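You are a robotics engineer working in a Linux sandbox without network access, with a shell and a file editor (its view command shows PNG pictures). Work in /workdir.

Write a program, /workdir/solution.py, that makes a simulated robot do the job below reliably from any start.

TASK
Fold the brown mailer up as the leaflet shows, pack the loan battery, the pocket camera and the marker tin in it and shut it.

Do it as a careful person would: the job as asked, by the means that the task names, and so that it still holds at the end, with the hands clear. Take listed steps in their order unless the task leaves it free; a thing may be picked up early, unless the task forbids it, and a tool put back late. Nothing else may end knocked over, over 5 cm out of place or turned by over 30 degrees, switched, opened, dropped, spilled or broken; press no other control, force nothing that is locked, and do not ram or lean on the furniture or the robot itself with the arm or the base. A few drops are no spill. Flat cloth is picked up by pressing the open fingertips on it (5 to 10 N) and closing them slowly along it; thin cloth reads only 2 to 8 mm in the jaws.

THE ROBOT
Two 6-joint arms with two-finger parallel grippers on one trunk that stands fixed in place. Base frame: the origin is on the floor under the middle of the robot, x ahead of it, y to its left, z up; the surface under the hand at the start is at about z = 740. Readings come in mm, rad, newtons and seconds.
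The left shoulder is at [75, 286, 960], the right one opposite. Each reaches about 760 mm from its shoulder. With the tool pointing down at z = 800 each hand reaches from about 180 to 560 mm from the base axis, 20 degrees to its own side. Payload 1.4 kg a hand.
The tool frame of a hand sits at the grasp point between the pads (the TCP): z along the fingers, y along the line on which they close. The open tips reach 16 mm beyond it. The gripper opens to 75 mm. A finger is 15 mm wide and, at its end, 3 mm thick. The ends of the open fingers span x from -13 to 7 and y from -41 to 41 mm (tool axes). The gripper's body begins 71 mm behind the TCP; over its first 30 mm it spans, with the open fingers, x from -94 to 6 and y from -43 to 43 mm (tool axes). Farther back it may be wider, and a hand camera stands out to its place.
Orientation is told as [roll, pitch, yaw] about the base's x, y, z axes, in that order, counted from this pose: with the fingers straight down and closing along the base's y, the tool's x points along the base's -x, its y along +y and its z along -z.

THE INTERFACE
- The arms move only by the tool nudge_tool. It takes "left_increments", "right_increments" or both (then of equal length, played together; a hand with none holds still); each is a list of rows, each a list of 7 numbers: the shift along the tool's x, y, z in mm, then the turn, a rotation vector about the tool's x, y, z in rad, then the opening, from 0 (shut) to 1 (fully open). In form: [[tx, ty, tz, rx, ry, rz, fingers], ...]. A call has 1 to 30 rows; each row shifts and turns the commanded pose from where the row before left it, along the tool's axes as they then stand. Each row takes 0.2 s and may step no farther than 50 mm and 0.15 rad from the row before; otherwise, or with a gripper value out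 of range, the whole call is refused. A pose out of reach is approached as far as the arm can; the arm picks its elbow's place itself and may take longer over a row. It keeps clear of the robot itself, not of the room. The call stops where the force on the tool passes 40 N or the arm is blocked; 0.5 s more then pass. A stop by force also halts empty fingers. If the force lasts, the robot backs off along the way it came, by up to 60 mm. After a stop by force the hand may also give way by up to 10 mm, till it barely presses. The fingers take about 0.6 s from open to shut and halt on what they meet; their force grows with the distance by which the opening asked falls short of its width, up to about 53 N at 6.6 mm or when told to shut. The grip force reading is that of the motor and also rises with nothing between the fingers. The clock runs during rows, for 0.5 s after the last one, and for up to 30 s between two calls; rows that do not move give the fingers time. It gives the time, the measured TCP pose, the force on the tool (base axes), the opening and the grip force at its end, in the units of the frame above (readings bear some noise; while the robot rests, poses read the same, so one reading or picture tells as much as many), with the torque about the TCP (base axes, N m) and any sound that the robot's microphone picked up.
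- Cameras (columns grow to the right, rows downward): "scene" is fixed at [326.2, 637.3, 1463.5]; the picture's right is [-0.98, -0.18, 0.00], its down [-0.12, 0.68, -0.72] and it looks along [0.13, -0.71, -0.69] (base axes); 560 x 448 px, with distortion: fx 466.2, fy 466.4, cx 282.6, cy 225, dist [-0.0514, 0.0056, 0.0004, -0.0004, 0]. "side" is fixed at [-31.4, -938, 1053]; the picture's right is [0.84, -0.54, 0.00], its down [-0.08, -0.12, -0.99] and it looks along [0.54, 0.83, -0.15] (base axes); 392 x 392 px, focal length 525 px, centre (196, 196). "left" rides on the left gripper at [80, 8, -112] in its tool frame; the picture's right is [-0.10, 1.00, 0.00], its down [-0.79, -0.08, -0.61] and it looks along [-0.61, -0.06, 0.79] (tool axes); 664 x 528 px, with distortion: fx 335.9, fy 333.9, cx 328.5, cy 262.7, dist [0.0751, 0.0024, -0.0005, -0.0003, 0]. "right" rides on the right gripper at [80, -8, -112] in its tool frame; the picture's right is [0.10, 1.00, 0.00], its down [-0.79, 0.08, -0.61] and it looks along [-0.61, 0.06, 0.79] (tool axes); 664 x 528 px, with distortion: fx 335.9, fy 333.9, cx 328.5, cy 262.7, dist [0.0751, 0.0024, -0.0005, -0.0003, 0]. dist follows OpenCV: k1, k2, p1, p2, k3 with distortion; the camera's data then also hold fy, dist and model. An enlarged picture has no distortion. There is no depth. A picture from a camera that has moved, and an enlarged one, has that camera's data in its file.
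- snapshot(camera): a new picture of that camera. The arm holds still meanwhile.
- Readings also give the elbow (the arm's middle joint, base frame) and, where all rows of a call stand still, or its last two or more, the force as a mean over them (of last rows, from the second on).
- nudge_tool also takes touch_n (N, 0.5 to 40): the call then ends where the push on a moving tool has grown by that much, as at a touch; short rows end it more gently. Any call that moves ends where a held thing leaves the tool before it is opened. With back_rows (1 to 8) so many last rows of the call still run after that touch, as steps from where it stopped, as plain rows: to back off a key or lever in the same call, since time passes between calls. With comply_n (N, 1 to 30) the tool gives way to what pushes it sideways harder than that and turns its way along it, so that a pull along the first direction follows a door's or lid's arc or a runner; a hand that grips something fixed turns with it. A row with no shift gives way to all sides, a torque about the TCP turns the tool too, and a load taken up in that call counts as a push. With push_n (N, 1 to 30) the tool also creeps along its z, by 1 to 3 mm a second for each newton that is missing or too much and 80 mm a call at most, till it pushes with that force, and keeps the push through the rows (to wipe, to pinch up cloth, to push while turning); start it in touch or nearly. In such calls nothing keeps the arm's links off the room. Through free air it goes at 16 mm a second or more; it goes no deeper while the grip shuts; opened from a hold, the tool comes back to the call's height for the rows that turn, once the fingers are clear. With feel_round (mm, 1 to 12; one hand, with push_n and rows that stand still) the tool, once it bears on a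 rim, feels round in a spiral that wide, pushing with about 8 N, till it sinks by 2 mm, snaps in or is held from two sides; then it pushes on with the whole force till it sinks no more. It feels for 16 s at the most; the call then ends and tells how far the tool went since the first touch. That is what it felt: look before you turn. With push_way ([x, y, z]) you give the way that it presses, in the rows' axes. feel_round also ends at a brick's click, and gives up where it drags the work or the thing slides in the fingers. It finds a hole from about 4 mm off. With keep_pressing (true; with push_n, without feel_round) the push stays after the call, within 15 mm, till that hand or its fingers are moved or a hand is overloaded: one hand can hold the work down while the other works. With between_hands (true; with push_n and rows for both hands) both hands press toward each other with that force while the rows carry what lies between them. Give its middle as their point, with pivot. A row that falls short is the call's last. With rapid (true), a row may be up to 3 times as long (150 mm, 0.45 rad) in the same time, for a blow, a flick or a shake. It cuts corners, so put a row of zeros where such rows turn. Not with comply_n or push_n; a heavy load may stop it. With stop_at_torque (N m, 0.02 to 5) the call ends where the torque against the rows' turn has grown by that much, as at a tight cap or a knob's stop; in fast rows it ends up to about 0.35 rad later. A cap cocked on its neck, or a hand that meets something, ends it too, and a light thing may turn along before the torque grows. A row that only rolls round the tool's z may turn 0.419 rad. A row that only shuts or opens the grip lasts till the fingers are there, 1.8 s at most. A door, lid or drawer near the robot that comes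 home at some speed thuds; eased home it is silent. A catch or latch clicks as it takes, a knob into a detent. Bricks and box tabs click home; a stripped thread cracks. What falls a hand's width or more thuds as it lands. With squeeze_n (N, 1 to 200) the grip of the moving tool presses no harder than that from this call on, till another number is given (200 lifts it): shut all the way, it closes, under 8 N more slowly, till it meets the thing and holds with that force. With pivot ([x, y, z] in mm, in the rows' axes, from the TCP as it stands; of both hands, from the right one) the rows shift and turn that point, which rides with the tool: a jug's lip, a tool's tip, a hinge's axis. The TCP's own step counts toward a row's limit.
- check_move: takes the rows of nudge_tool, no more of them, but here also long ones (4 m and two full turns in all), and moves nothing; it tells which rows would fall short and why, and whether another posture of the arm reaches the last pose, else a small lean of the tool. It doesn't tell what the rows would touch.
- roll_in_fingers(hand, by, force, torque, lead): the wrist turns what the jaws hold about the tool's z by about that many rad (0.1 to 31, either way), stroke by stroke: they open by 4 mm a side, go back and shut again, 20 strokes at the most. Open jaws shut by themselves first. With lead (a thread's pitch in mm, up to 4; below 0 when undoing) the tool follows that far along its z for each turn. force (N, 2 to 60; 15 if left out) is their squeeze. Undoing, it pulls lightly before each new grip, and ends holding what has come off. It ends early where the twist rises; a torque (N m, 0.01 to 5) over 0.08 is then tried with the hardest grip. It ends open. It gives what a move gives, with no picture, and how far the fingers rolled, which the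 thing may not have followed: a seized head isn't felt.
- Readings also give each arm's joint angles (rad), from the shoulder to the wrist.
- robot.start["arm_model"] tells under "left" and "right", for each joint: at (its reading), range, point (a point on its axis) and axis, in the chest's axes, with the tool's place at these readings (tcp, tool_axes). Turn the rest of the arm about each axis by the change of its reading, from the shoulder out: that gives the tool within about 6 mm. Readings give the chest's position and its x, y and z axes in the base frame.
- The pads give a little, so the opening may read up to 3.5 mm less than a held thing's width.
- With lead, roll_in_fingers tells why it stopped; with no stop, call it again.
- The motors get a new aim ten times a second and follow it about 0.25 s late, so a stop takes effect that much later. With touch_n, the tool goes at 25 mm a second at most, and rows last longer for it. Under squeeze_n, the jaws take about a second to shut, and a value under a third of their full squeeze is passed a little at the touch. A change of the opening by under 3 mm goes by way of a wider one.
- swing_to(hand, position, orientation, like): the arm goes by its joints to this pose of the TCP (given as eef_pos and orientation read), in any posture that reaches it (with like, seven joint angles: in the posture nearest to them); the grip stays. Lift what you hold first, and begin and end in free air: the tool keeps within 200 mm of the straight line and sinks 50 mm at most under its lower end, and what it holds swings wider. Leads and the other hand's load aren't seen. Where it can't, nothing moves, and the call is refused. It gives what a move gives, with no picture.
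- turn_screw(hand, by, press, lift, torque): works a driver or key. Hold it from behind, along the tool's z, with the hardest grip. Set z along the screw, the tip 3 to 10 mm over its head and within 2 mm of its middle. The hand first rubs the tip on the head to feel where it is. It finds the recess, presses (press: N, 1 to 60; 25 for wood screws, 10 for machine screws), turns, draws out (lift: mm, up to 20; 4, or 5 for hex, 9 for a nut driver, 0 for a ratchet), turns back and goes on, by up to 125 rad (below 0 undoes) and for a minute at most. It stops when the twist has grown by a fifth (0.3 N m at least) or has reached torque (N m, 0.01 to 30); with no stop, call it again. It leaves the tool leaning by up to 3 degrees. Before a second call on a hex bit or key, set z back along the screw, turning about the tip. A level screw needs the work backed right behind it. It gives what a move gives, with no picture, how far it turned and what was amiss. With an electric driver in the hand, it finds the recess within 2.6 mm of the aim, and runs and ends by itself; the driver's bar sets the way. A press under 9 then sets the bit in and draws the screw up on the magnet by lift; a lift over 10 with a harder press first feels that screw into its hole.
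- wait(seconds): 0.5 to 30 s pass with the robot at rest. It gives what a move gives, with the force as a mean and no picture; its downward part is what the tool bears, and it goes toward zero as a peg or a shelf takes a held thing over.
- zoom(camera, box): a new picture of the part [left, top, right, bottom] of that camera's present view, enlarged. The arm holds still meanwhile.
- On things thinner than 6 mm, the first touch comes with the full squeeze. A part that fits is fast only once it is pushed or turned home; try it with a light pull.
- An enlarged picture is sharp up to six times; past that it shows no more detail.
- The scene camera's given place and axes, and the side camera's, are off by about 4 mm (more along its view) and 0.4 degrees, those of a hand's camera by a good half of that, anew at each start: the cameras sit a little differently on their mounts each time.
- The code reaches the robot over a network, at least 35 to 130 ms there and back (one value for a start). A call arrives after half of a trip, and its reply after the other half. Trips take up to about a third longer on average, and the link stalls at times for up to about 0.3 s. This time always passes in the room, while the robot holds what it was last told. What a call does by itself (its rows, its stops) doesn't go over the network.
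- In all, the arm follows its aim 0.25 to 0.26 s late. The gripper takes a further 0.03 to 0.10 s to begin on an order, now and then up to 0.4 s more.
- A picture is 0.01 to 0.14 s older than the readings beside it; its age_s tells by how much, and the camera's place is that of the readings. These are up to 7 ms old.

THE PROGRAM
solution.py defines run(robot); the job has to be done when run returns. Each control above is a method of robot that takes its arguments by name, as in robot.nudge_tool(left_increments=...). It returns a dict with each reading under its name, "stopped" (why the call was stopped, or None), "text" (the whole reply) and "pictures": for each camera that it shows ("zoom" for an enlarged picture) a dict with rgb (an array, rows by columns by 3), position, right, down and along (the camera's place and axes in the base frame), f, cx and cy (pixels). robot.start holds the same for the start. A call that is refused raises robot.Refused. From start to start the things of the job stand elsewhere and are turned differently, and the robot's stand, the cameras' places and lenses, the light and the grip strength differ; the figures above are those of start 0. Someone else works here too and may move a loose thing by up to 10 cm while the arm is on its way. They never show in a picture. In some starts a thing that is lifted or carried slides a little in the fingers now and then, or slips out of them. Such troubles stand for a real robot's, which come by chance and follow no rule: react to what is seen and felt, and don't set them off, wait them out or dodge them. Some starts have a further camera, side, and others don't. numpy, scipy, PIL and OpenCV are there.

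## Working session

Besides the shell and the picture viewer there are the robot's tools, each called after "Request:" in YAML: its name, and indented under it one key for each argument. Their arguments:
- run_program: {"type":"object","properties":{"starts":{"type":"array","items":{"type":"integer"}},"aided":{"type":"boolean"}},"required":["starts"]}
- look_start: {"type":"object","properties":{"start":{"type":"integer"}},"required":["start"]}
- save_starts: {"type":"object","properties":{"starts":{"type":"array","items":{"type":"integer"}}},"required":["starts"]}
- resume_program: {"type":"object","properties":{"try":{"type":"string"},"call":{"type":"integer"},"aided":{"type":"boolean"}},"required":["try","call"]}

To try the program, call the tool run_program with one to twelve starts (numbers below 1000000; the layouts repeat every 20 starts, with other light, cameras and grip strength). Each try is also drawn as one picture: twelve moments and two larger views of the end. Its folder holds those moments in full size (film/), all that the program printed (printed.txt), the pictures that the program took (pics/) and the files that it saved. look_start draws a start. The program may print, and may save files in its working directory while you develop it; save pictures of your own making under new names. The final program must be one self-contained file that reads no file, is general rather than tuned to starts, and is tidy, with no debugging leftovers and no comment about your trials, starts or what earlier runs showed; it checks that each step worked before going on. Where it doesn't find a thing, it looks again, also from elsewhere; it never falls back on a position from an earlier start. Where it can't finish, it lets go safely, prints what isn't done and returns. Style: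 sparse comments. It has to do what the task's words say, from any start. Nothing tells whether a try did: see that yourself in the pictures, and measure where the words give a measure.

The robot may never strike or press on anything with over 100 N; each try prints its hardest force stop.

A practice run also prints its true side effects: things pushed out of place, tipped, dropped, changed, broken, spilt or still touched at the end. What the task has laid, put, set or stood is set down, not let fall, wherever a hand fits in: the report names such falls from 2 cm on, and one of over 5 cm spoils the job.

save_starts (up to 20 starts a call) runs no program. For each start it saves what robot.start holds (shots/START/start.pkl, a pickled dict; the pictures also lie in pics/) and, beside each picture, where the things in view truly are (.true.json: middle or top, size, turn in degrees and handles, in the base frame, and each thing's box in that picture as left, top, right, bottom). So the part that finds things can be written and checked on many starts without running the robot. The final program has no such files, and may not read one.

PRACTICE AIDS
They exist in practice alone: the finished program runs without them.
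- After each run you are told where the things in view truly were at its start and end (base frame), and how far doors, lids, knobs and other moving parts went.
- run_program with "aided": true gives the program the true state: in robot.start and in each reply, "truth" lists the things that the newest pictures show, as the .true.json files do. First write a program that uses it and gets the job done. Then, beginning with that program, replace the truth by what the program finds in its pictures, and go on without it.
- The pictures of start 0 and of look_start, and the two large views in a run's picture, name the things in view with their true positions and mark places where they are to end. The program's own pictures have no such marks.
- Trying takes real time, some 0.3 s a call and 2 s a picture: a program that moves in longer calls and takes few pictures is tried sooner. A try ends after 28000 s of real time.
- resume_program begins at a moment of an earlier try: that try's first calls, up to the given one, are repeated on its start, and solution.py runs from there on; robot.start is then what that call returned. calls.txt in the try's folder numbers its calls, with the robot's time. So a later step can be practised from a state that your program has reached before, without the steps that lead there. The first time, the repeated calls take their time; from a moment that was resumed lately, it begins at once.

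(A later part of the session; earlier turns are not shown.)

```bash
cd /workdir/dev; cat h_items.py
```

```text
# ---------------------------------------------------------------- seeing the three things
# A thing's frame: origin on the table under its middle (the camera's: of its body), x along its length or its lens.

# Its shapes are (kind, length, width, height): as it stands at first, and as it may lie after a fall.

THINGS = {'battery': (('battery', 70, 40, 26), ('battery', 70, 26, 40)),
          'camera': (('camera', 36, 36, 28), ('camera', 36, 28, 36)),
          'tin': (('tin', 46, 46, 24), ('bare tin', 46, 46, 24), ('wheel', 46, 24, 46))}
CIRCLE = np.array([[*way(a), 0] for a in range(0, 360, 15)])


def footprint(shape):
    kind, length, width, _ = shape
    if 'tin' in kind:
        return CIRCLE[::3] * width / 2
    body = [[x * length / 2, y * width / 2, 0] for x in (-1, 0, 1) for y in (-1, 0, 1)]
    return np.array(body + [[36, -11, 0], [36, 11, 0]] * (kind == 'camera'))


def yellowness(rgb):
    red, blue = tints(rgb)
    return np.clip((-blue - 0.4) / 0.4, 0, 1) * (red > -0.1) * (red < 0.36) * (rgb[..., 1] > 35)


def is_red(rgb):
    red, blue = tints(rgb)
    return (red > 0.42) & (abs(blue + 0.07) < 0.2) & (rgb[..., 0] > 60)


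def is_grey(rgb, least=45):
    red, blue = tints(rgb)
    return (red > -0.26) & (red < 0.12) & (abs(blue + 0.02) < 0.13) & (rgb[..., 1] > least)


def is_black(rgb, white):
    return np.clip((0.5 - rgb.max(-1) / white) / 0.12, 0, 1) * (tints(rgb)[0] > -0.28)


def likeness(view, shape, tries, reach):
    """How well the shape fits the picture at each (x, y, yaw), from 0 to 1; its edges may be off by the reach."""
    kind, length, width, height = shape
    turns, at = Rotation.from_euler('z', -tries[:, 2:]).as_matrix(), np.column_stack([tries[:, :2], np.full(len(tries), TABLE)])
    toward = ((view.place[:3, 3] - at)[:, None] * turns[:, :2]).sum(2) / (view.place[2, 3] - TABLE)

    def colours(points):
        return view.colours(view.project(at[:, None] + np.array(points, float) @ turns))

    def on_wheel(radius, angles, offsets):
        angle, y = np.transpose(list(itertools.product(np.radians(angles), offsets)))
        angle = angle + np.arctan(toward[:, :1]) * np.where(radius > 23, 1, 0.5)
        return is_grey(colours(np.stack([radius * np.sin(angle), y + 0 * angle, 23 + radius * np.cos(angle)], 2)), 70)
    if kind == 'wheel':
        inner, outer = (on_wheel(23, range(-30, 31, 10), (-y, y)) for y in (12 - reach, 12.5 + reach))
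        return (inner & ~outer).mean(1) * (1 - on_wheel(24 + reach, (-90, 90), (-6, 0, 6)).mean(1))
    rim, out = (CIRCLE * width / 2, CIRCLE) if 'tin' in kind else edge_samples(np.array(symmetric([(length / 2, -width / 2),
                                                                                                    (length / 2, width / 2)])), 5)
    if kind == 'battery':
        facing = ((view.place[:3, 3] - at[:, None] - rim @ turns) * (out @ turns)).sum(2) > 0
        rim = rim + np.where(facing, 0, height)[..., None] * UP
        inner, outer = (yellowness(colours(rim + k * out)) for k in (-min(reach, 2.5), reach))
        return np.sqrt(np.clip(inner - outer, 0, 1).mean(1))
    inner, outer = (colours(rim + height * UP + k * reach * out) for k in (-1, 1))
    step = np.log(inner / outer)
    edge = np.minimum(1, abs(step.mean(2)) / 0.25 + step.std(2) / 0.05) * is_grey(inner, 50)
    top = colours(np.vstack([CIRCLE[::3] * r for r in (4, 8, 12)]) + height * UP)
    if 'tin' in kind:
        return edge.mean(1) * (np.minimum(1, is_red(top).mean(1) / 0.4) if kind == 'tin' else is_grey(top, 60).mean(1))
    light, axis = np.median(top[..., 1], 1)[:, None], height / 2 + 10
    barrel = np.array([(x, y, axis - abs(y) / 3) for x in (24, 28, 32) for y in (-6, 0, 6)])
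    lens, *others = (is_black(colours(barrel @ rot(k * np.pi / 2 * UP).T), light).mean(1) for k in range(4))
    stray = np.max(np.array(others) * (np.array([toward[:, 1], -toward[:, 0], -toward[:, 1]]) < 0.15), 0)
    beyond = is_black(colours([(54, y, axis) for y in (-6, 0, 6)]), light).mean(1)
    edge *= ((step.mean(2) > 0) | ~is_grey(outer)) * (1 - yellowness(outer))
    return edge.mean(1) * is_grey(top, 85).mean(1) * (0.5 + 0.5 * lens) * (1 - 0.18 * beyond) * (1 - 0.15 * stray)


def fit_thing(view, shape, place):
    """The thing's place near a guess, and how well it fits there."""
    x = vec(*place[:2, 3], yaw_of(place))
    steps = np.stack(np.meshgrid(range(-2, 3), range(-2, 3), [0] if 'tin' in shape[0] else range(-2, 3)), -1).reshape(-1, 3)
    for size, reach in ((3, 4), (1.5, 2.5), (0.8, 1.6)):
        tries = x + steps * size * [1, 1, 0.03]
        scores = likeness(view, shape, tries, reach)
        x = np.average(tries, 0, np.exp((scores - scores.max()) / 0.03))
    return planar(*x), likeness(view, shape, x[None], 2.5)[0]


def find_shape(view, shape, allowed):
    """The best place for a shape among the allowed cells of the grid, and how well it fits."""
    kind, rgb = shape[0], from_above(view, shape[3])
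    if kind == 'battery':
        likely = share_of(yellowness(rgb) > 0.8, 55) > 0.15
    elif kind == 'tin':
        likely = share_of(is_red(rgb), 18) > 0.3
    else:
        likely = (share_of(is_grey(rgb, 70), 20) > 0.7) & ((share_of(rgb.max(2) < 75, 70) > 0.02) | (kind != 'camera'))
    spots = GRID[::2, ::2][likely & allowed][:, :2]
    if not len(spots):
        return np.eye(4), 0.0
    yaws = np.radians([0] if 'tin' in kind else np.arange(0, 360, 15) if kind == 'camera' else np.arange(0, 180, 10))
    scores = np.array([likeness(view, shape, np.column_stack([spots, np.full(len(spots), yaw)]), 4) for yaw in yaws])
    fits = []
    for _ in range(3):
        i, j = np.unravel_index(scores.argmax(), scores.shape)
        fits.append(fit_thing(view, shape, planar(*spots[j], yaws[i])))
        scores[:, np.linalg.norm(spots - spots[j], axis=1) < 12] = 0
    return max(fits, key=lambda fit: fit[1])


def share_of(mask, size):
    return cv2.blur(np.float32(mask), (int(size / GRID_STEP),) * 2)[::2, ::2]


def find_thing(bench, view, name, near=None, least=0.72):
    """The thing's place, how well it fits, and its shape; or None. Off the mat it is only looked for near a given spot."""
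    cells, ground = GRID[::2, ::2], from_above(view)
    allowed = share_of(is_mat(ground) | is_card(ground), 100) > 0.12
    if near is not None:
        allowed |= np.linalg.norm(cells[..., :2] - near[:2], axis=2) < 125
    allowed &= np.linalg.norm(cells - view.place[:3, 3], axis=2) < 2.1 * (view.place[2, 3] - TABLE)
    allowed &= cells[..., 0] > bench.table.edge + 10
    fits = []
    for i, shape in enumerate(THINGS[name] if name in bench.fallen else THINGS[name][:1]):
        place, share = find_shape(view, shape, allowed)
        fits.append((place, share - 0.03 * (i > 0), shape))
        for other in set(bench.things) - {name}:
            allowed &= np.linalg.norm(cells - bench.things[other][:3, 3], axis=2) > 32
    best = max(fits, key=lambda fit: fit[1])
    return best if best[1] > least else None


# ---------------------------------------------------------------- handling the things

PACKING_LEAN = 33
HAND_BULK = np.array([*itertools.product((6, -19, -44, -69, -94), (-43, 0, 43), (-71, -90)),
                      *itertools.product((-75, -14), (-25, 25), (-115, -145, -175, -205, -240)),
                      *itertools.product((68, 106), (-24, 24), (-102, -138)), (15, 0, -120), (42, 0, -120)], float)


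def hand_points(T, width):
    fingers = FINGERS[::5] + np.sign(FINGERS[::5, 1:2]) * [0, width / 2, 0]
    return apply(T, np.vstack([fingers, fingers * [1, -1, 1], HAND_BULK]))


def raised_card(bench):
    frames = stacked(bench.place, bench.angles)[EDGE_PANEL[::2]]
    card = np.einsum('nij,nj->ni', frames[:, :3, :3], EDGE_POINTS[::2]) + frames[:, :3, 3]
    return np.vstack([card[card[:, 2] > TABLE + 12], [[0, 0, 0]]])


def room(bench, s, T, width, ignore=None):
    """What a hand has to spare at a pose and above it, as a share of what it should have: in reach, from robot, mailer and things."""
    reach = min(bench.rig[HAND[s]].solve(shifted(T, z * UP))[1] / 0.3 for z in (0, 60))
    if reach < 0:
        return reach
    P = hand_points(T, width)
    others = [apply(place, footprint(bench.shapes[name]) + z * UP) for name, place in bench.things.items() if name != ignore for z in (12, bench.shapes[name][3])]
    card = cdist(np.vstack([P + z * UP for z in (0, 40, 80)]), raised_card(bench)).min()
    return min(reach, (P[:, 0].min() - 175) / 25, (card - 16) / 16, (cdist(P, np.vstack([*others, [[0, 0, 0]]])).min() - 8) / 12)


def beside(bench, s):
    return bench.tip(s, (235, -10, 140), (10, 30, 0))


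def travel(bench, s, T, grip, clear):
    """Brings a hand to a pose by the simplest of several ways that keeps it off the mailer."""
    rig, hand, card = bench.rig, HAND[s], raised_card(bench)

    def spare(X):
        return min(cdist(hand_points(X, 75), card).min(), 20 + 300 * rig[hand].solve(X)[1])

    def rank(route):
        height, *stops = route
        poses = []
        for A, B in zip([rig[hand].target] + stops, stops):
            up, down = raised(A, height), raised(B, height)
            poses += between(A, up, 25) + [row[0] for row in rig.sweep(hand, down, start=up)] + between(down, B, 25)
        return min(enough, *map(spare, poses))
    enough = min(32, spare(rig[hand].target) - 3, spare(T) - 3)
    height, *stops = max(((clear, T), (clear, beside(bench, s), T), (clear + 70, T), (clear + 70, beside(bench, s), T), (clear + 150, T)), key=rank)
    if height > clear or len(stops) > 1:
        note('detour', height, len(stops))
    for stop in stops:
        bench.bring(s, stop, grip, 0, height)


def grasp_pose(place, turn, lean, tilt=0.0):
    R = place[:3, :3] @ rot([0, 0, np.radians(turn)]) @ rot([np.radians(tilt), 0, 0]) @ leaning(0, lean)
    return pose(R, place[:3, 3] + (15 + 6 * way(lean)[1]) * UP - R @ [0, 0, 9])


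def grasps(bench, name, place, packing):
    """The ways to grasp a thing there, best first, as (room, side, turn, lean)."""
    kind, found = bench.shapes[name][0], []
    turns = range(0, 360, 20 if 'tin' in kind else 90 if kind == 'camera' and not packing else 180)
    for s, hand in HAND.items():
        across = max(0, s * place[1, 3])
        for turn in turns if across < 130 else ():
            aside = abs(wrap(yaw_of(place) + np.radians(turn - heading_to(hand, place[:3, 3]))))
            for lean in (PACKING_LEAN,) if packing else (PACKING_LEAN, 20, 6, 41, 49):
                if aside < 2.1 and distance_to(hand, place[:3, 3]) < 720:
                    spare = room(bench, s, grasp_pose(place, turn, lean), opening_for(bench.shapes[name], turn), name)
                    rank = min(spare, 1) - 0.1 * aside - abs(lean - 28) / 100 - across / 200 - 0.5 * (name == 'camera' and turn % 180 > 0)
                    found.append((rank, spare, s, turn, lean))
    return [grasp[1:] for grasp in sorted(found, reverse=True) if grasp[1] > 0.1]


def width_for(shape, turn):
    return 54 if shape[0] == 'camera' and turn % 180 else shape[2]


def opening_for(shape, turn):
    return min(75, width_for(shape, turn) + 24)


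def gripped(shape, place, turn):
    """The spot of a thing that comes between the fingers."""
    return place @ pose(p=[9 * (width_for(shape, turn) == 54), 0, 0])


def go_round(bench, s, grip=None):
    """Takes a hand to the side of the mailer, if its lid is up."""
    if bench.angles['back'] > 45 and gap(bench.rig[HAND[s]].target, parked(HAND[s]))[0] > 20:
        travel(bench, s, beside(bench, s), grip, 110)


def look_at(bench, spot, distance):
    """A picture of a spot by the hand that is nearer to it; None if it cannot get there."""
    s = 1 if spot[1] < bench.place[1, 3] else -1
    for farther, lean, twist in [(d, lean, twist) for d in (0, 50, 110) for twist in (0, -45, 45) for lean in (-15, 5, 25)]:
        T = viewpoint(bench.rig, HAND[s], vec(*spot[:2], TABLE), distance + farther, lean, twist)
        if T is not None and room(bench, s, T, 75) > 0.4:
            if bench.reached(s)[0] < 150:
                go_round(bench, s)
            travel(bench, s, T, 1.0, 100)
            return bench.rig.look(HAND[s])
    return None


def locate(bench, name):
    """Finds a thing with a hand camera: where it was, else where the scene camera shows it, else all over the mat."""
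    table, last = bench.table, bench.things.pop(name)[:3, 3] if name in bench.things else None

    def spots():
        if last is not None:
            yield last, 220
            yield last, 330
        found = find_thing(bench, bench.rig.look('scene', vec(table.edge + 220, table.middle, TABLE), 380), name, last)
        if found is not None:
            yield found[0][:3, 3], 220
        for y in (table.right + 70, table.left - 70, table.middle):
            for x in (90, 260, 420):
                yield vec(table.edge + x, y), 330
    for least in (0.72, 0.55):
        for spot, distance in spots():
            for _ in range(2):
                view = look_at(bench, spot, distance)
                found = None if view is None else find_thing(bench, view, name, last, least)
                if found is None:
                    break
                bench.things[name], _, bench.shapes[name] = found
                if np.linalg.norm(found[0][:2, 3] - spot[:2]) < 45:
                    break
                spot, distance = found[0][:3, 3], 220
            if name in bench.things:
                return
        bench.fallen.add(name)
    raise Unfinished('the ' + name + ' was not found')


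def take(bench, name, s, turn, lean):
    """Grasps and lifts a thing, if it is still where it was seen."""
    rig, hand, place = bench.rig, HAND[s], bench.things[name]
    T = grasp_pose(gripped(bench.shapes[name], place, turn), turn, lean)
    travel(bench, s, shifted(T, 45 * UP), opening_for(bench.shapes[name], turn) / 75, 80)
    now, share = fit_thing(rig.look(hand), bench.shapes[name], place)
    note('hover', name, round(share, 2), difference(inv(place) @ now)[[0, 1, 5]] * [1, 1, 57])
    if share < 0.45 or gap(now, place)[0] > 9:
        raise Mishap('it has moved')
    bench.go(s, T, step=10)
    rig.grasp(hand, 30)
    bench.go(s, shifted(T, 14 * UP), step=7)
    check_hold(bench, name, s, turn)


def check_hold(bench, name, s, turn):
    note('width', name, bench.rig.width(HAND[s]))
    if abs(bench.rig.width(HAND[s]) + 1.5 - width_for(bench.shapes[name], turn)) > 5:
        raise Mishap('it is not in the fingers')


def put(bench, name, s, turn, T, spare, above):
    travel(bench, s, shifted(T, above * UP), None, 72)
    check_hold(bench, name, s, turn)
    bench.go(s, shifted(T, 10 * UP), shifted(T, -2 * UP), step=7)
    note('put', name, bench.rig[HAND[s]].pose[:3, 3] - T[:3, 3])
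    if gap(T, bench.rig[HAND[s]].pose)[0] > 14:
        bench.go(s, shifted(T, above * UP))
        raise Mishap('something is in the way')
    bench.go(s, min(1.0, (width_for(bench.shapes[name], turn) + 2 * spare) / 75))
    bench.go(s, shifted(T, (above + 15) * UP), step=12)


def carry(bench, name, grasp, place, into_box=False, tilt=0.0):
    """Takes a thing to a place; where that fails with the thing in the hand, it is put back."""
    s, turn, lean = grasp
    bench.rig.dropped = None
    try:
        take(bench, name, s, turn, lean)
        if into_box:
            go_round(bench, s)
        put(bench, name, s, turn, grasp_pose(gripped(bench.shapes[name], place, turn), turn, lean, tilt), *((2.2, 62) if into_box else (7, 35)))
    except Mishap:
        if bench.rig[HAND[s]].grip == 0 and bench.rig.width(HAND[s]) > 15:
            T = grasp_pose(gripped(bench.shapes[name], bench.things[name], turn), turn, lean)
            if gap(T, bench.rig[HAND[s]].target)[0] > 30:
                if into_box:
                    go_round(bench, s)
                travel(bench, s, shifted(T, 35 * UP), None, 72)
            bench.go(s, T, 1.0, step=8)
        if bench.rig.dropped is not None:
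            bench.things[name] = planar(*bench.rig.dropped[:2, 3], 0)
            bench.fallen.add(name)
        raise
    bench.things[name] = place


# ---------------------------------------------------------------- making room

class Table:
    """The mat, and how far each spot of it is from anything else."""

    def __init__(self, views, blank):
        mat = np.any([is_mat(from_above(view)) for view in views], 0) | (blank_mask(blank, GRID.shape[:2], GRID[0, 0, :2], GRID_STEP) > 0)
        _, labels, stats, _ = cv2.connectedComponentsWithStats(cv2.morphologyEx(np.uint8(mat), cv2.MORPH_OPEN, np.ones((7, 7), np.uint8)))
        mat = labels == 1 + stats[1:, 4].argmax()
        x, y = GRID[..., 0], GRID[..., 1]
        bare = mat & (cv2.dilate(blank_mask(blank, mat.shape, GRID[0, 0, :2], GRID_STEP), np.ones((11, 11), np.uint8)) == 0)
        self.edge = x[bare.sum(1) > 25, 0].min() - 12
        self.right, self.left = y[0, bare.sum(0) > 25][[0, -1]]
        self.middle = (self.right + self.left) / 2
        near = (x > self.edge) & (x < self.edge + 395) & (y > self.right - 12) & (y < self.left + 45)
        self.clearance = cv2.distanceTransform(np.uint8((near | mat) & (x > self.edge)), cv2.DIST_L2, 3) * GRID_STEP

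    def spare(self, points):
        rows, columns = np.moveaxis(np.int32((points[..., :2] - GRID[0, 0, :2]) / GRID_STEP), -1, 0)
        return self.clearance[np.clip(rows, 0, len(GRID) - 1), np.clip(columns, 0, GRID.shape[1] - 1)]


# Where the blank lies and the hands pass low, as (u, u, v, v) in the mailer frame, with +u on the leading side.
BLANK_ZONES = ((-204, 204, -52, 52), (-141, 141, -103, 103), (-132, 132, 103, 200), (-84, 84, 200, 249))
BACK_ZONES = BLANK_ZONES + ((-266, 238, -60, 60), (100, 305, 122, 238), (130, 215, 60, 122))
SIDE_ZONES = ((-266, 376, -76, 26), (-266, 238, -76, 60), (-238, 232, -76, 100), (-212, 212, -103, 152), (215, 320, -190, -130))


def outside(points, zones):
    """How far points lie outside all zones, each given as (mailer place, leading side, rectangles)."""
    least = np.full(points.shape[:-1], np.inf)
    for place, s, boxes in zones:
        u, v, _ = np.moveaxis(apply(inv(place), points), -1, 0)
        for u0, u1, v0, v1 in boxes:
            du, dv = np.maximum(u0 - s * u, s * u - u1), np.maximum(v0 - v, v - v1)
            least = np.minimum(least, np.minimum(np.maximum(du, dv), 0) + np.hypot(np.maximum(du, 0), np.maximum(dv, 0)))
    return least


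def find_spot(bench, name, grasp, zones, wishes):
    """Where a hand can set a thing down outside the zones, best also outside the wished ones, and pick it up for packing."""
    s, turn, lean = grasp
    hand, spots = HAND[s], GRID[::4, ::4].reshape(-1, 3)
    spots = spots[(bench.table.spare(spots) > 30) & (abs(distance_to(hand, spots.T) - 420) < 240) & (s * spots[:, 1] < 60)]
    spots = spots[outside(spots, zones) > 20]
    others = [place[:3, 3] for other, place in bench.things.items() if other != name]
    apart = cdist(spots, others + [np.zeros(3)]).min(1)
    options = []
    for aside in (0, -30, 30, -60, 60):
        yaws = np.radians(heading_to(hand, spots.T) + aside - turn)
        points = spots[:, None] + np.einsum('nij,kj->nki', Rotation.from_euler('z', yaws[:, None]).as_matrix(), footprint(bench.shapes[name]))
        far = np.clip((spots[:, 0] - bench.table.edge - 330) / 3, 0, 15)
        spare = np.minimum(outside(points, zones), bench.table.spare(points) - 6 - far[:, None]).min(1)
        rank = np.minimum(spare, 15) + np.clip(outside(points, wishes).min(1), -10, 15) - abs(aside) / 30
        rank -= np.linalg.norm(spots - bench.things[name][:3, 3], axis=1) / 150
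        rank -= np.clip(100 - apart, 0, None) / 2
        free = (spare > 2) & (apart > 78)
        options += [(r, *spot[:2], yaw) for r, spot, yaw in zip(rank[free], spots[free], yaws[free])]
    for _, *where in sorted(options, reverse=True)[:900]:
        place = planar(*where)
        if room(bench, s, grasp_pose(gripped(bench.shapes[name], place, turn), turn, lean), width_for(bench.shapes[name], turn) + 14, name) > 0.3:
            if grasps(bench, name, place, True):
                return place
    return None


def move_aside(bench, name, zones, wishes=()):
    for _, *grasp in grasps(bench, name, bench.things[name], False)[:4]:
        place = find_spot(bench, name, grasp, zones, wishes)
        if place is not None:
            return carry(bench, name, grasp, place)
    draw_nearer(bench, name)


def draw_nearer(bench, name, press=4.0):
    """Presses the fingertips on a thing that cannot be grasped where it is, and slides it to a better place."""
    place, options = bench.things[name], []
    others = [other[:3, 3] for key, other in bench.things.items() if key != name] + [np.zeros(3)]
    for (s, hand), lean, aside in itertools.product(HAND.items(), (20, 38, 52), range(-90, 91, 30)):
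        heading = heading_to(hand, place[:3, 3])
        R, along = leaning(heading, lean), -vec(*way(heading + aside), 0)
        T = pose(R, place[:3, 3] + bench.shapes[name][3] * UP - 6 * along - R @ PAD)
        track = place[:3, 3] + np.outer((25, 50, 75), along)
        spare = min(*(room(bench, s, shifted(T, d * along), 0, name) for d in (0, 75)), (bench.table.spare(track[-1]) - 20) / 20,
                    (cdist(track, others).min() - 62) / 15, (cdist(track, raised_card(bench)).min() - 50) / 20)
        if spare > 0 and s * place[1, 3] < 130:
            good = bool(grasps(bench, name, shifted(place, 75 * along), False))
            options.append((good + min(spare, 1) - abs(aside) / 120, len(options), s, T, along))
    if not options:
        raise Mishap('there is no way to move it aside')
    *_, s, T, along = max(options)
    note('draw nearer', name, s, along)
    travel(bench, s, shifted(T, 20 * UP), 0.0, 80)
    bench.go(s, T, -press * UP, step=10)
    bench.go(s, press * (0.5 * along - UP), shifted(T, 75 * along), step=7)
    bench.go(s, FREE, shifted(T, 70 * along + 50 * UP))
    bench.things[name] = shifted(place, 70 * along)


def clear_zones(bench, zones, wishes=()):
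    """Moves the things out of the zones."""
    def in_the_way(name):
        return outside(apply(bench.things[name], footprint(bench.shapes[name])), zones).min() < 1
    if not any(in_the_way(name) for name in THINGS):
        return
    if bench.holds:
        bench.let_go()
    bench.park()
    for name in list(THINGS) * 4:
        if in_the_way(name):
            try:
                locate(bench, name)
                if in_the_way(name):
                    move_aside(bench, name, zones, wishes)
                    locate(bench, name)
            except Mishap as mishap:
                print('While trying to move the ' + name + ':', mishap)
                bench.let_go()
            for s in HAND:
                go_round(bench, s)
            bench.park()
    if any(in_the_way(name) for name in THINGS):
        raise Unfinished('could not make room for folding')
```

```bash
cd /workdir/dev; cat i_fold.py
```

```text
# ---------------------------------------------------------------- folding

LID_ATTITUDE = (78, 76, -90)
FRONT_ATTITUDE = (45, 38, 45)
EAR_KEYS = {'front': ((-18, 25, 33, -80), (20, 28, 35, -80), (60, 55, 45, -80), (110, 75, 57, -90), (148, 80, 60, -90)),
            'back': ((-18, 95, 48, -90), (45, 75, 50, -90), (100, 58, 57, -90), (148, 50, 58, -90))}
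ROLL_FROM_RAISED = ((35, 15, 55), (50, 25, 48), (65, 32, 42), (80, 40, 35), (90, 50, 25), (90, 60, 10))
ROLL_FROM_FLAT = ((25, 0, 62), (37, 0, 56), (50, 0, 50), (65, 2, 43), (80, 5, 36), (90, 15, 30), (90, 30, 25), (90, 45, 18),
                  (90, 60, 10))


def rolled(angles, s):
    return angles['top' + MARK[s]] + angles['inner' + MARK[s]]


def hold_flap(bench, s, force=15):
    bench.hold(s, (135, 0), (55, 42, -45), 45, 0.0, force)


def straddle(bench, s):
    """Holds the box with the fingers wide apart, so that it cannot turn."""
    bench.hold(s, (100, 1), (0, 37, 0), 90, 0.92)


def catch_flap(bench, s, v, force):
    """Pushes on a side flap's edge and carries it up by friction, till the crease of the wall top gives."""
    def at(angle, radius):
        out, up = way(angle)
        return bench.tip(s, (95.7 + radius * out, v, radius * up), (0, 0, 0))

    def press(angle, along, lift=0.0):
        out, up = way(angle)
        return bench.push(s, -along * out - lift * up, 0, lift * out - along * up)
    bench.bring(s, at(0, 115), 0.0, 12)
    bench.go(s, -2 * UP, (at(0, 108.5), press(0, force, -2)), step=12)
    bench.go(s, *[(at(a, r), press(a, f, 0.3)) for a, r, f in ((5, 107, force), (15, 105, force), (22, 103, 2.6), (30, 99, 2.3), (40, 93, 2))],
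             step=4)
    bench.go(s, (at(25, 112), FREE), at(25, 135), step=10)
    bench.angles['top' + MARK[s]] = 15


def lift_flap(bench, s, *holder):
    tries = itertools.cycle(((22, 3.0), (5, 3.6), (30, 2.6), (-12, 4.0)))

    def act():
        bench.hold(-s, *holder)
        catch_flap(bench, s, *next(tries))
    bench.ensure('lift a side flap', lambda a: rolled(a, s) > 12, act, {'top' + MARK[s]: (0, 50)}, 12)


def pinch_flap(bench, s):
    """Takes hold of a raised side flap; returns the hand's pose."""
    T = bench.tip(s, (174, 0, 27), (90, 45, -90))
    bench.bring(s, T @ pose(p=[0, 0, -35]), 0.8, 10)
    bench.go(s, T, step=12)
    bench.pinch(s, 50)
    return T


def beside_lid(bench, s):
    bench.bring(s, bench.tip(s, (155, 152, 32), LID_ATTITUDE), 0.0, 25, 60)


def slip_under_lid(bench, s):
    bench.go(s, *[bench.tip(s, (u, v, 32), LID_ATTITUDE) for u, v in ((125, 168), (90, 175), (62, 175))], step=12)


def prop_up(bench, s):
    """One hand tilts the blank about its front edge, so that the other can slip its fingers under the lid."""
    pinch = pinch_flap(bench, s)

    def tilted(angle, back=0.0, lift=0.0):
        turned = about(apply(bench.place, [0, -103, 0]), bench.place[:3, 0] * np.radians(angle)) @ pinch
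        return shifted(turned, bench.push(s, 0, -back, lift))
    beside_lid(bench, -s)
    bench.go(s, tilted(29, 10, 10), step=8, turn=0.05)
    show(bench, 'lifted')
    slip_under_lid(bench, -s)
    bench.go(s, tilted(14, 10), tilted(8), step=6, turn=0.04)
    bench.go(s, 0.7, tilted(8) @ pose(p=[0, 0, -60]), step=12)
    show(bench, 'propped')


def under_lid(bench, s, crease, angle, force=0.0):
    """The pose and push with which the fingers turn the lid, and all up to the crease, about that crease."""
    if crease == 'front':
        return bench.behind(s, 'lid', {crease: angle}, (60, 155), LID_ATTITUDE, force, 'front')
    T, push = bench.behind(s, 'lid', {crease: angle}, (60, np.interp(angle, (60, 110), (158, 136))), LID_ATTITUDE, force)
    return shifted(T, max(0, TABLE + 32 - apply(T, TIP)[2]) * UP), push


def bend_by_lid(bench, s, crease, start, most, end, force, seconds):
    bench.go(s, *[under_lid(bench, s, crease, a, force) for a in range(start, most + 1, 4)], step=13)
    show(bench, crease + ' over')
    bench.rig.wait(seconds)
    bench.go(s, *[under_lid(bench, s, crease, a) for a in np.linspace(most - 8, end, 10)], step=16)


def start_creases(bench, s):
    """Gives the front and the back crease a first bend, so that the walls stand off the table. The fingers stay under the lid."""
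    lift_flap(bench, -s, (10, 22), (85, 50, -90))
    prop_up(bench, -s)
    if bench.angles['front'] < 15:
        bench.hold(-s, (-10, -71), (55, 34, 30))
        bend_by_lid(bench, s, 'front', 18, 80, 15, 0.5, 5)
        bench.angles['front'] = 33
    bench.hold(-s, *BASE_HOLD, 50)
    bend_by_lid(bench, s, 'back', 34, 82, 18, 0.9, 3)
    bench.angles.update({'back': 38, 'wing' + MARK[s]: 19})
    bench.holds[s] = 'lid'
    bench.shift(-s, 20, -15, 40)


def raise_back(bench, s):
    if s not in bench.holds and bench.angles['back'] < 30:
        start_creases(bench, s)
    hold_flap(bench, -s)
    if s not in bench.holds:
        beside_lid(bench, s)
        slip_under_lid(bench, s)
    bend_by_lid(bench, s, 'back', min(70, int(bench.angles['back'])), 160, 72, 0.9, 25)
    bench.angles.update(back=88, lid=6)
    bench.shift(s, 120, 0, 0)


def swing(bench, s, panel, spot, keys, force=0.0, step=8):
    """Follows a panel round its crease with the shut fingers. Keys are (angle, heading, lean, twist)."""
    keys = np.array(keys, float)
    ways = np.vstack([np.linspace(a, b, int(np.ceil(abs(b - a).max() / 8)) + 1)[1:] for a, b in zip(keys, keys[1:])])
    bench.go(s, *[bench.behind(s, panel, {**bench.angles, panel: angle}, spot, attitude, force) for angle, *attitude in ways], step=step)


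def raise_front(bench, s, u=-80):
    """Takes the front wall up by its edge, then over by its face."""
    bench.hold(-s, (122, 15), (55, 50, -70), 45)
    start = min(bench.angles['front'], 62)
    points = apply(inv(bench.place) @ bench.tip(s, (u, 0, 0), FRONT_ATTITUDE), FINGERS)
    rise = min(17.0, 51.7 * way(start)[1] - 6)
    ahead = points[abs(points[:, 2] - rise) < 2, 1].max()

    def at(angle, radius, press=0.0, lift=0.0):
        out, up = way(angle)
        return (bench.tip(s, (u, -51 - radius * out - ahead, radius * up - rise), FRONT_ATTITUDE),
                bench.push(s, 0, press * out + lift * up, lift * out - press * up))
    bench.bring(s, at(start - 2, 68)[0], 0.0, 20)
    bench.go(s, at(start, 51.7, 1.2, 0.2), *[at(a, 51.7, 0.8, 1.2) for a in np.arange(start + 8, 71, 8)], step=6)
    swing(bench, s, 'front', (u, -92), ((70, *FRONT_ATTITUDE), (160, *FRONT_ATTITUDE)), 2.6, 6)
    show(bench, 'front over')
    bench.rig.wait(25)
    swing(bench, s, 'front', (u, -92), ((160, *FRONT_ATTITUDE), (70, *FRONT_ATTITUDE)), 0, 14)
    bench.angles['front'] = 88


def bend_wing(bench, s, goal):
    """Pinches a wing and turns it to an angle, from where it springs part of the way back."""
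    name, lid = 'wing' + MARK[s], panel_frames(bench.angles)['lid']
    start = bench.angles[name]

    def at(angle, radius=13):
        out, up = way(angle)
        return bench.tip(s, apply(lid, [87.4 + radius * out, 150, CARD / 2 + radius * up]), (90 - angle, 66, 0), (-2, 0, 15.6))
    bench.bring(s, at(start, 58), 0.7, 10)
    bench.go(s, at(start), step=15)
    bench.pinch(s)
    bench.go(s, *[at(a) for a in np.linspace(start, goal, 8)])
    end = bench.angles[name] = start + 0.6 * (goal - start)
    bench.go(s, at(end), 0.25, at(end, 62))


def fold_ear(bench, s, wall):
    straddle(bench, -s)
    panel, keys = wall + ' ear' + MARK[s], EAR_KEYS[wall]
    spot = (129, 65 if wall == 'back' else -65)
    first = bench.behind(s, panel, {**bench.angles, panel: keys[0][0]}, spot, keys[0][1:])[0]
    bench.bring(s, shifted(first, bench.push(s, 45, 0, 8)), 0.0, 20, 70)
    bench.go(s, first, step=12)
    swing(bench, s, panel, spot, keys, 0.4)
    show(bench, panel + ' over')
    bench.rig.wait(8)
    swing(bench, s, panel, spot, (keys[-1], keys[-2], (80, *keys[-2][1:])))
    bench.angles[panel] = 85
    bench.shift(s, 55, 0, 25)


def square_wall(bench, s, wall):
    """Pushes the front or the back wall upright."""
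    straddle(bench, -s)
    panel, spot, attitude = ('front', (55, -92), FRONT_ATTITUDE) if wall == 'front' else ('lid', (55, 125), LID_ATTITUDE)
    first = bench.behind(s, panel, {wall: min(66, bench.angles[wall] - 12)}, spot, attitude)[0]
    aside = shifted(first, bench.push(s, 120, 0, 0) if wall == 'back' else 45 * UP)
    bench.bring(s, aside, 0.0, 0, 90)
    bench.go(s, first)
    bench.go(s, *[bench.behind(s, panel, {wall: a}, spot, attitude, f) for a, f in ((80, 0.4), (88, 1.0), (94, 1.6))], step=4)
    show(bench, wall + ' pushed')
    bench.rig.wait(4)
    bench.go(s, (first, FREE), aside, step=15)
    bench.angles[wall] = 86


def on_side(outer, turned, radius, off=0.0):
    """A point at some distance along the inner wall and off its outer face, and that face's normal."""
    F = panel_frames({'outer+': outer, 'top+': min(turned, 90), 'inner+': max(turned - 90, 0)})['inner+']
    return apply(F, [152.6 + radius, -8, CARD / 2 - off]), -F[:3, 2]


def astride(outward):
    return 0, 35, 0, outward


BASE_HOLD = ((42, -3), (60, 35, 5))


def raise_side(bench, s):
    """Pinches the inner wall and pulls the outer wall up by it."""
    def at(outer, turned):
        return bench.tip(s, on_side(outer, turned, 32)[0], astride(90 - outer - turned))
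    if bench.angles['outer' + MARK[s]] < 10:
        lift_flap(bench, s, *BASE_HOLD)
    bench.hold(-s, *BASE_HOLD)
    start = max(0, bench.angles['outer' + MARK[s]] - 5)
    bench.bring(s, at(start, 45 - start * 0.4) @ pose(p=[0, 0, -35]), 0.7, 10)
    bench.go(s, at(start, 45 - start * 0.4), step=12)
    bench.pinch(s)
    bench.go(s, *[at(a, 45 - a * 0.4) for a in np.linspace(start, 90, 10)], step=8)
    show(bench, 'raised')
    bench.go(s, at(70, 15), at(55, 20), step=10)
    bench.go(s, 0.5, at(55, 20) @ pose(p=[0, 0, -45]))
    bench.angles['outer' + MARK[s]] = 40


def rolling(bench, s, outer, turned, outward, spare=None, force=1.3):
    point, normal = on_side(outer, turned, np.interp(turned, (30, 60), (36, 31)), 1.5 if spare else 3.5)
    width = 0 if spare is None else max(0, (96.5 + spare - point[0]) / way(outward)[0])
    return (bench.tip(s, point, astride(outward), (0, width / 2 + 1.2, 15.6)), width / 75,
            bench.push(s, *(-force * normal - [0.4, 0, 0])))


def roll_side(bench, s, keys):
    """The leading finger rolls the inner wall over, the other comes down outside; the jaws shut and draw the tab home."""
    rig, hand = bench.rig, HAND[s]
    bench.go(s, *[rolling(bench, s, *k) for k in keys], step=7)
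    show(bench, 'over')
    bench.go(s, rolling(bench, s, 90, 62, 10, 20), step=3)
    bench.go(s, rolling(bench, s, 90, 66, 27, 20), rolling(bench, s, 90, 78, 26, 4, 1.6), step=3, turn=0.06)
    show(bench, 'astride', hand)
    bench.go(s, *[rolling(bench, s, 90, turned, outward, 3.5, 2.0)
                  for turned, outward in ((90, 22), (105, 16), (120, 11), (133, 7), (146, 4), (158, 2))], step=5)
    show(bench, 'down', hand)
    shut, clicks = bench.tip(s, (93.5, -5, 19), astride(0)), rig.clicks
    rig.play({hand: rig.line(hand, (shut, 0.12, FREE), step=3) + [(shut, 0.0, FREE)] * 8}, squeeze_n=50)
    for pull in (0, 6, 10):
        if rig.width(hand) > 8:
            rig.play({hand: [(shut, 0.0, pull * UP)] * 8})
    show(bench, 'shut %.1f %s' % (rig.width(hand), bench.reached(s)), hand)
    rig.play({hand: [(shut, 0.0, -f * UP) for f in (0, 0, 0, 4, 8, 11, 14, 16, 18, 18)]}, squeeze_n=8)
    show(bench, 'drawn %.1f %s' % (rig.width(hand), bench.reached(s)), hand)
    bench.go(s, (bench.tip(s, (93.5, -5, bench.reached(s)[2]), astride(0)), FREE), 0.25)
    bench.shift(s, 0, -12, 60)
    bench.angles.update({'outer' + MARK[s]: 80, 'top' + MARK[s]: 80, 'inner' + MARK[s]: 80})
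    if rig.clicks > clicks:
        locked(bench, s)


def locked(bench, s):
    names = [name + MARK[s] for name in ('outer', 'top', 'inner', 'front ear', 'back ear')]
    bench.angles.update(dict.fromkeys(names, 90.0))
    bench.locked += names


def clamp(bench, s, v=-18, height=32, lean=46, press=8):
    """Holds the box by a finished side wall."""
    if bench.holds.get(s) != height:
        bench.bring(s, bench.tip(s, (93.5, v, height), (0, lean, 0)), 0.35, 72 - height)
        bench.rig.grasp(HAND[s], 25)
        bench.go(s, -press * UP)
        bench.holds[s] = height


def unclamp(bench, s):
    if s in bench.holds:
        bench.go(s, FREE, 0.3)
        bench.shift(s, 0, -12, 60)


def roll_raised_side(bench, s):
    bench.bring(s, shifted(rolling(bench, s, *ROLL_FROM_RAISED[0])[0], bench.push(s, 25, 0, -3)), 0.0, 25, 60)
    roll_side(bench, s, ROLL_FROM_RAISED)


def first_side(bench, s):
    outer = 'outer' + MARK[s]
    bench.ensure('raise the first side wall', lambda a: a[outer] > 28, lambda: raise_side(bench, s), side_ranges(s, 70, 60))
    bench.hold(-s, *BASE_HOLD)
    roll_raised_side(bench, s)


def second_side(bench, s):
    """The other hand tilts the box by its finished wall, so that the fingers get under the flat flap."""
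    clamp(bench, -s, -5, 16, 35, 16)
    if bench.angles['outer' + MARK[s]] > 35:
        return roll_raised_side(bench, s)
    flat, first = bench.rig[HAND[-s]].target, rolling(bench, s, 16, 0, 66)[0]
    bench.bring(s, shifted(first, bench.push(s, 50, 0, 0)), 0.0, 20, 80)
    bench.go(-s, FREE, about(apply(bench.place, [-96.5 * s, 0, 0]), -s * bench.place[:3, 1] * np.radians(13)) @ flat, turn=0.04)
    show(bench, 'tilted')
    bench.go(s, first, step=12)
    bench.go(-s, flat, -16 * UP, turn=0.04)
    show(bench, 'under')
    roll_side(bench, s, ROLL_FROM_FLAT)


def side_ranges(s, outer, turned):
    return {'outer' + MARK[s]: (0, outer), 'top' + MARK[s]: (0, turned)}


def fold_back(bench, s):
    wing = 'wing' + MARK[s]
    bench.ensure('start the front and back creases', lambda a: a['front'] > 14 and a['back'] > 22, lambda: start_creases(bench, s),
                 {'front': (0, 60), 'back': (0, 70), wing: (0, 50), 'top' + MARK[-s]: (0, 50)})
    bench.ensure('raise the back wall', lambda a: a['back'] > 78, lambda: raise_back(bench, s), {'back': (20, 110), wing: (0, 50)})


def straighten_wing(bench, s):
    straddle(bench, -s)
    bend_wing(bench, s, -14)


def fold_front_and_ears(bench, s):
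    wing = 'wing' + MARK[s]
    bench.ensure('raise the front wall', lambda a: a['front'] > 78, lambda: raise_front(bench, s), {'front': (0, 115)})
    bench.angles[wing] = np.clip(bench.angles[wing], 12, 24)
    bench.ensure('straighten the wing', lambda a: a[wing] < 9, lambda: straighten_wing(bench, s), {wing: (-25, 50)}, 2, False)
    for side in (s, -s):
        for wall in ('front', 'back'):
            ear = wall + ' ear' + MARK[side]
            bench.ensure(f'fold the {HAND[side]} {wall} ear', lambda a: a[ear] > 70, lambda: fold_ear(bench, side, wall),
                         {wall: (65, 105), ear: (0, 120)})
        if side == s:
            straddle(bench, s)
            bench.shift(-s, 0, -40, 70)
    for wall in ('front', 'back'):
        bench.ensure(f'square the {wall} wall', lambda a: a[wall] > 85, lambda: square_wall(bench, -s, wall), {wall: (65, 105)}, 2, False)
    bench.shift(s, 0, -40, 70)
    bench.inspect()


def fold_sides(bench, s):
    for side, act in ((-s, first_side), (s, second_side)):
        outer = 'outer' + MARK[side]
        bench.ensure(f'lock the {HAND[side]} side wall', lambda a: outer in bench.locked, lambda: act(bench, side),
                     side_ranges(side, 95, 180), 5, False)
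        if bench.angles[outer] < 82 or rolled(bench.angles, side) < 165:
            raise Unfinished(f'could not lock the {HAND[side]} side wall')
        locked(bench, side)
        if side == -s:
            bench.shift(s, 25, -8, 50)
            bench.shift(s, 65, -4, 30)
    unclamp(bench, -s)
```

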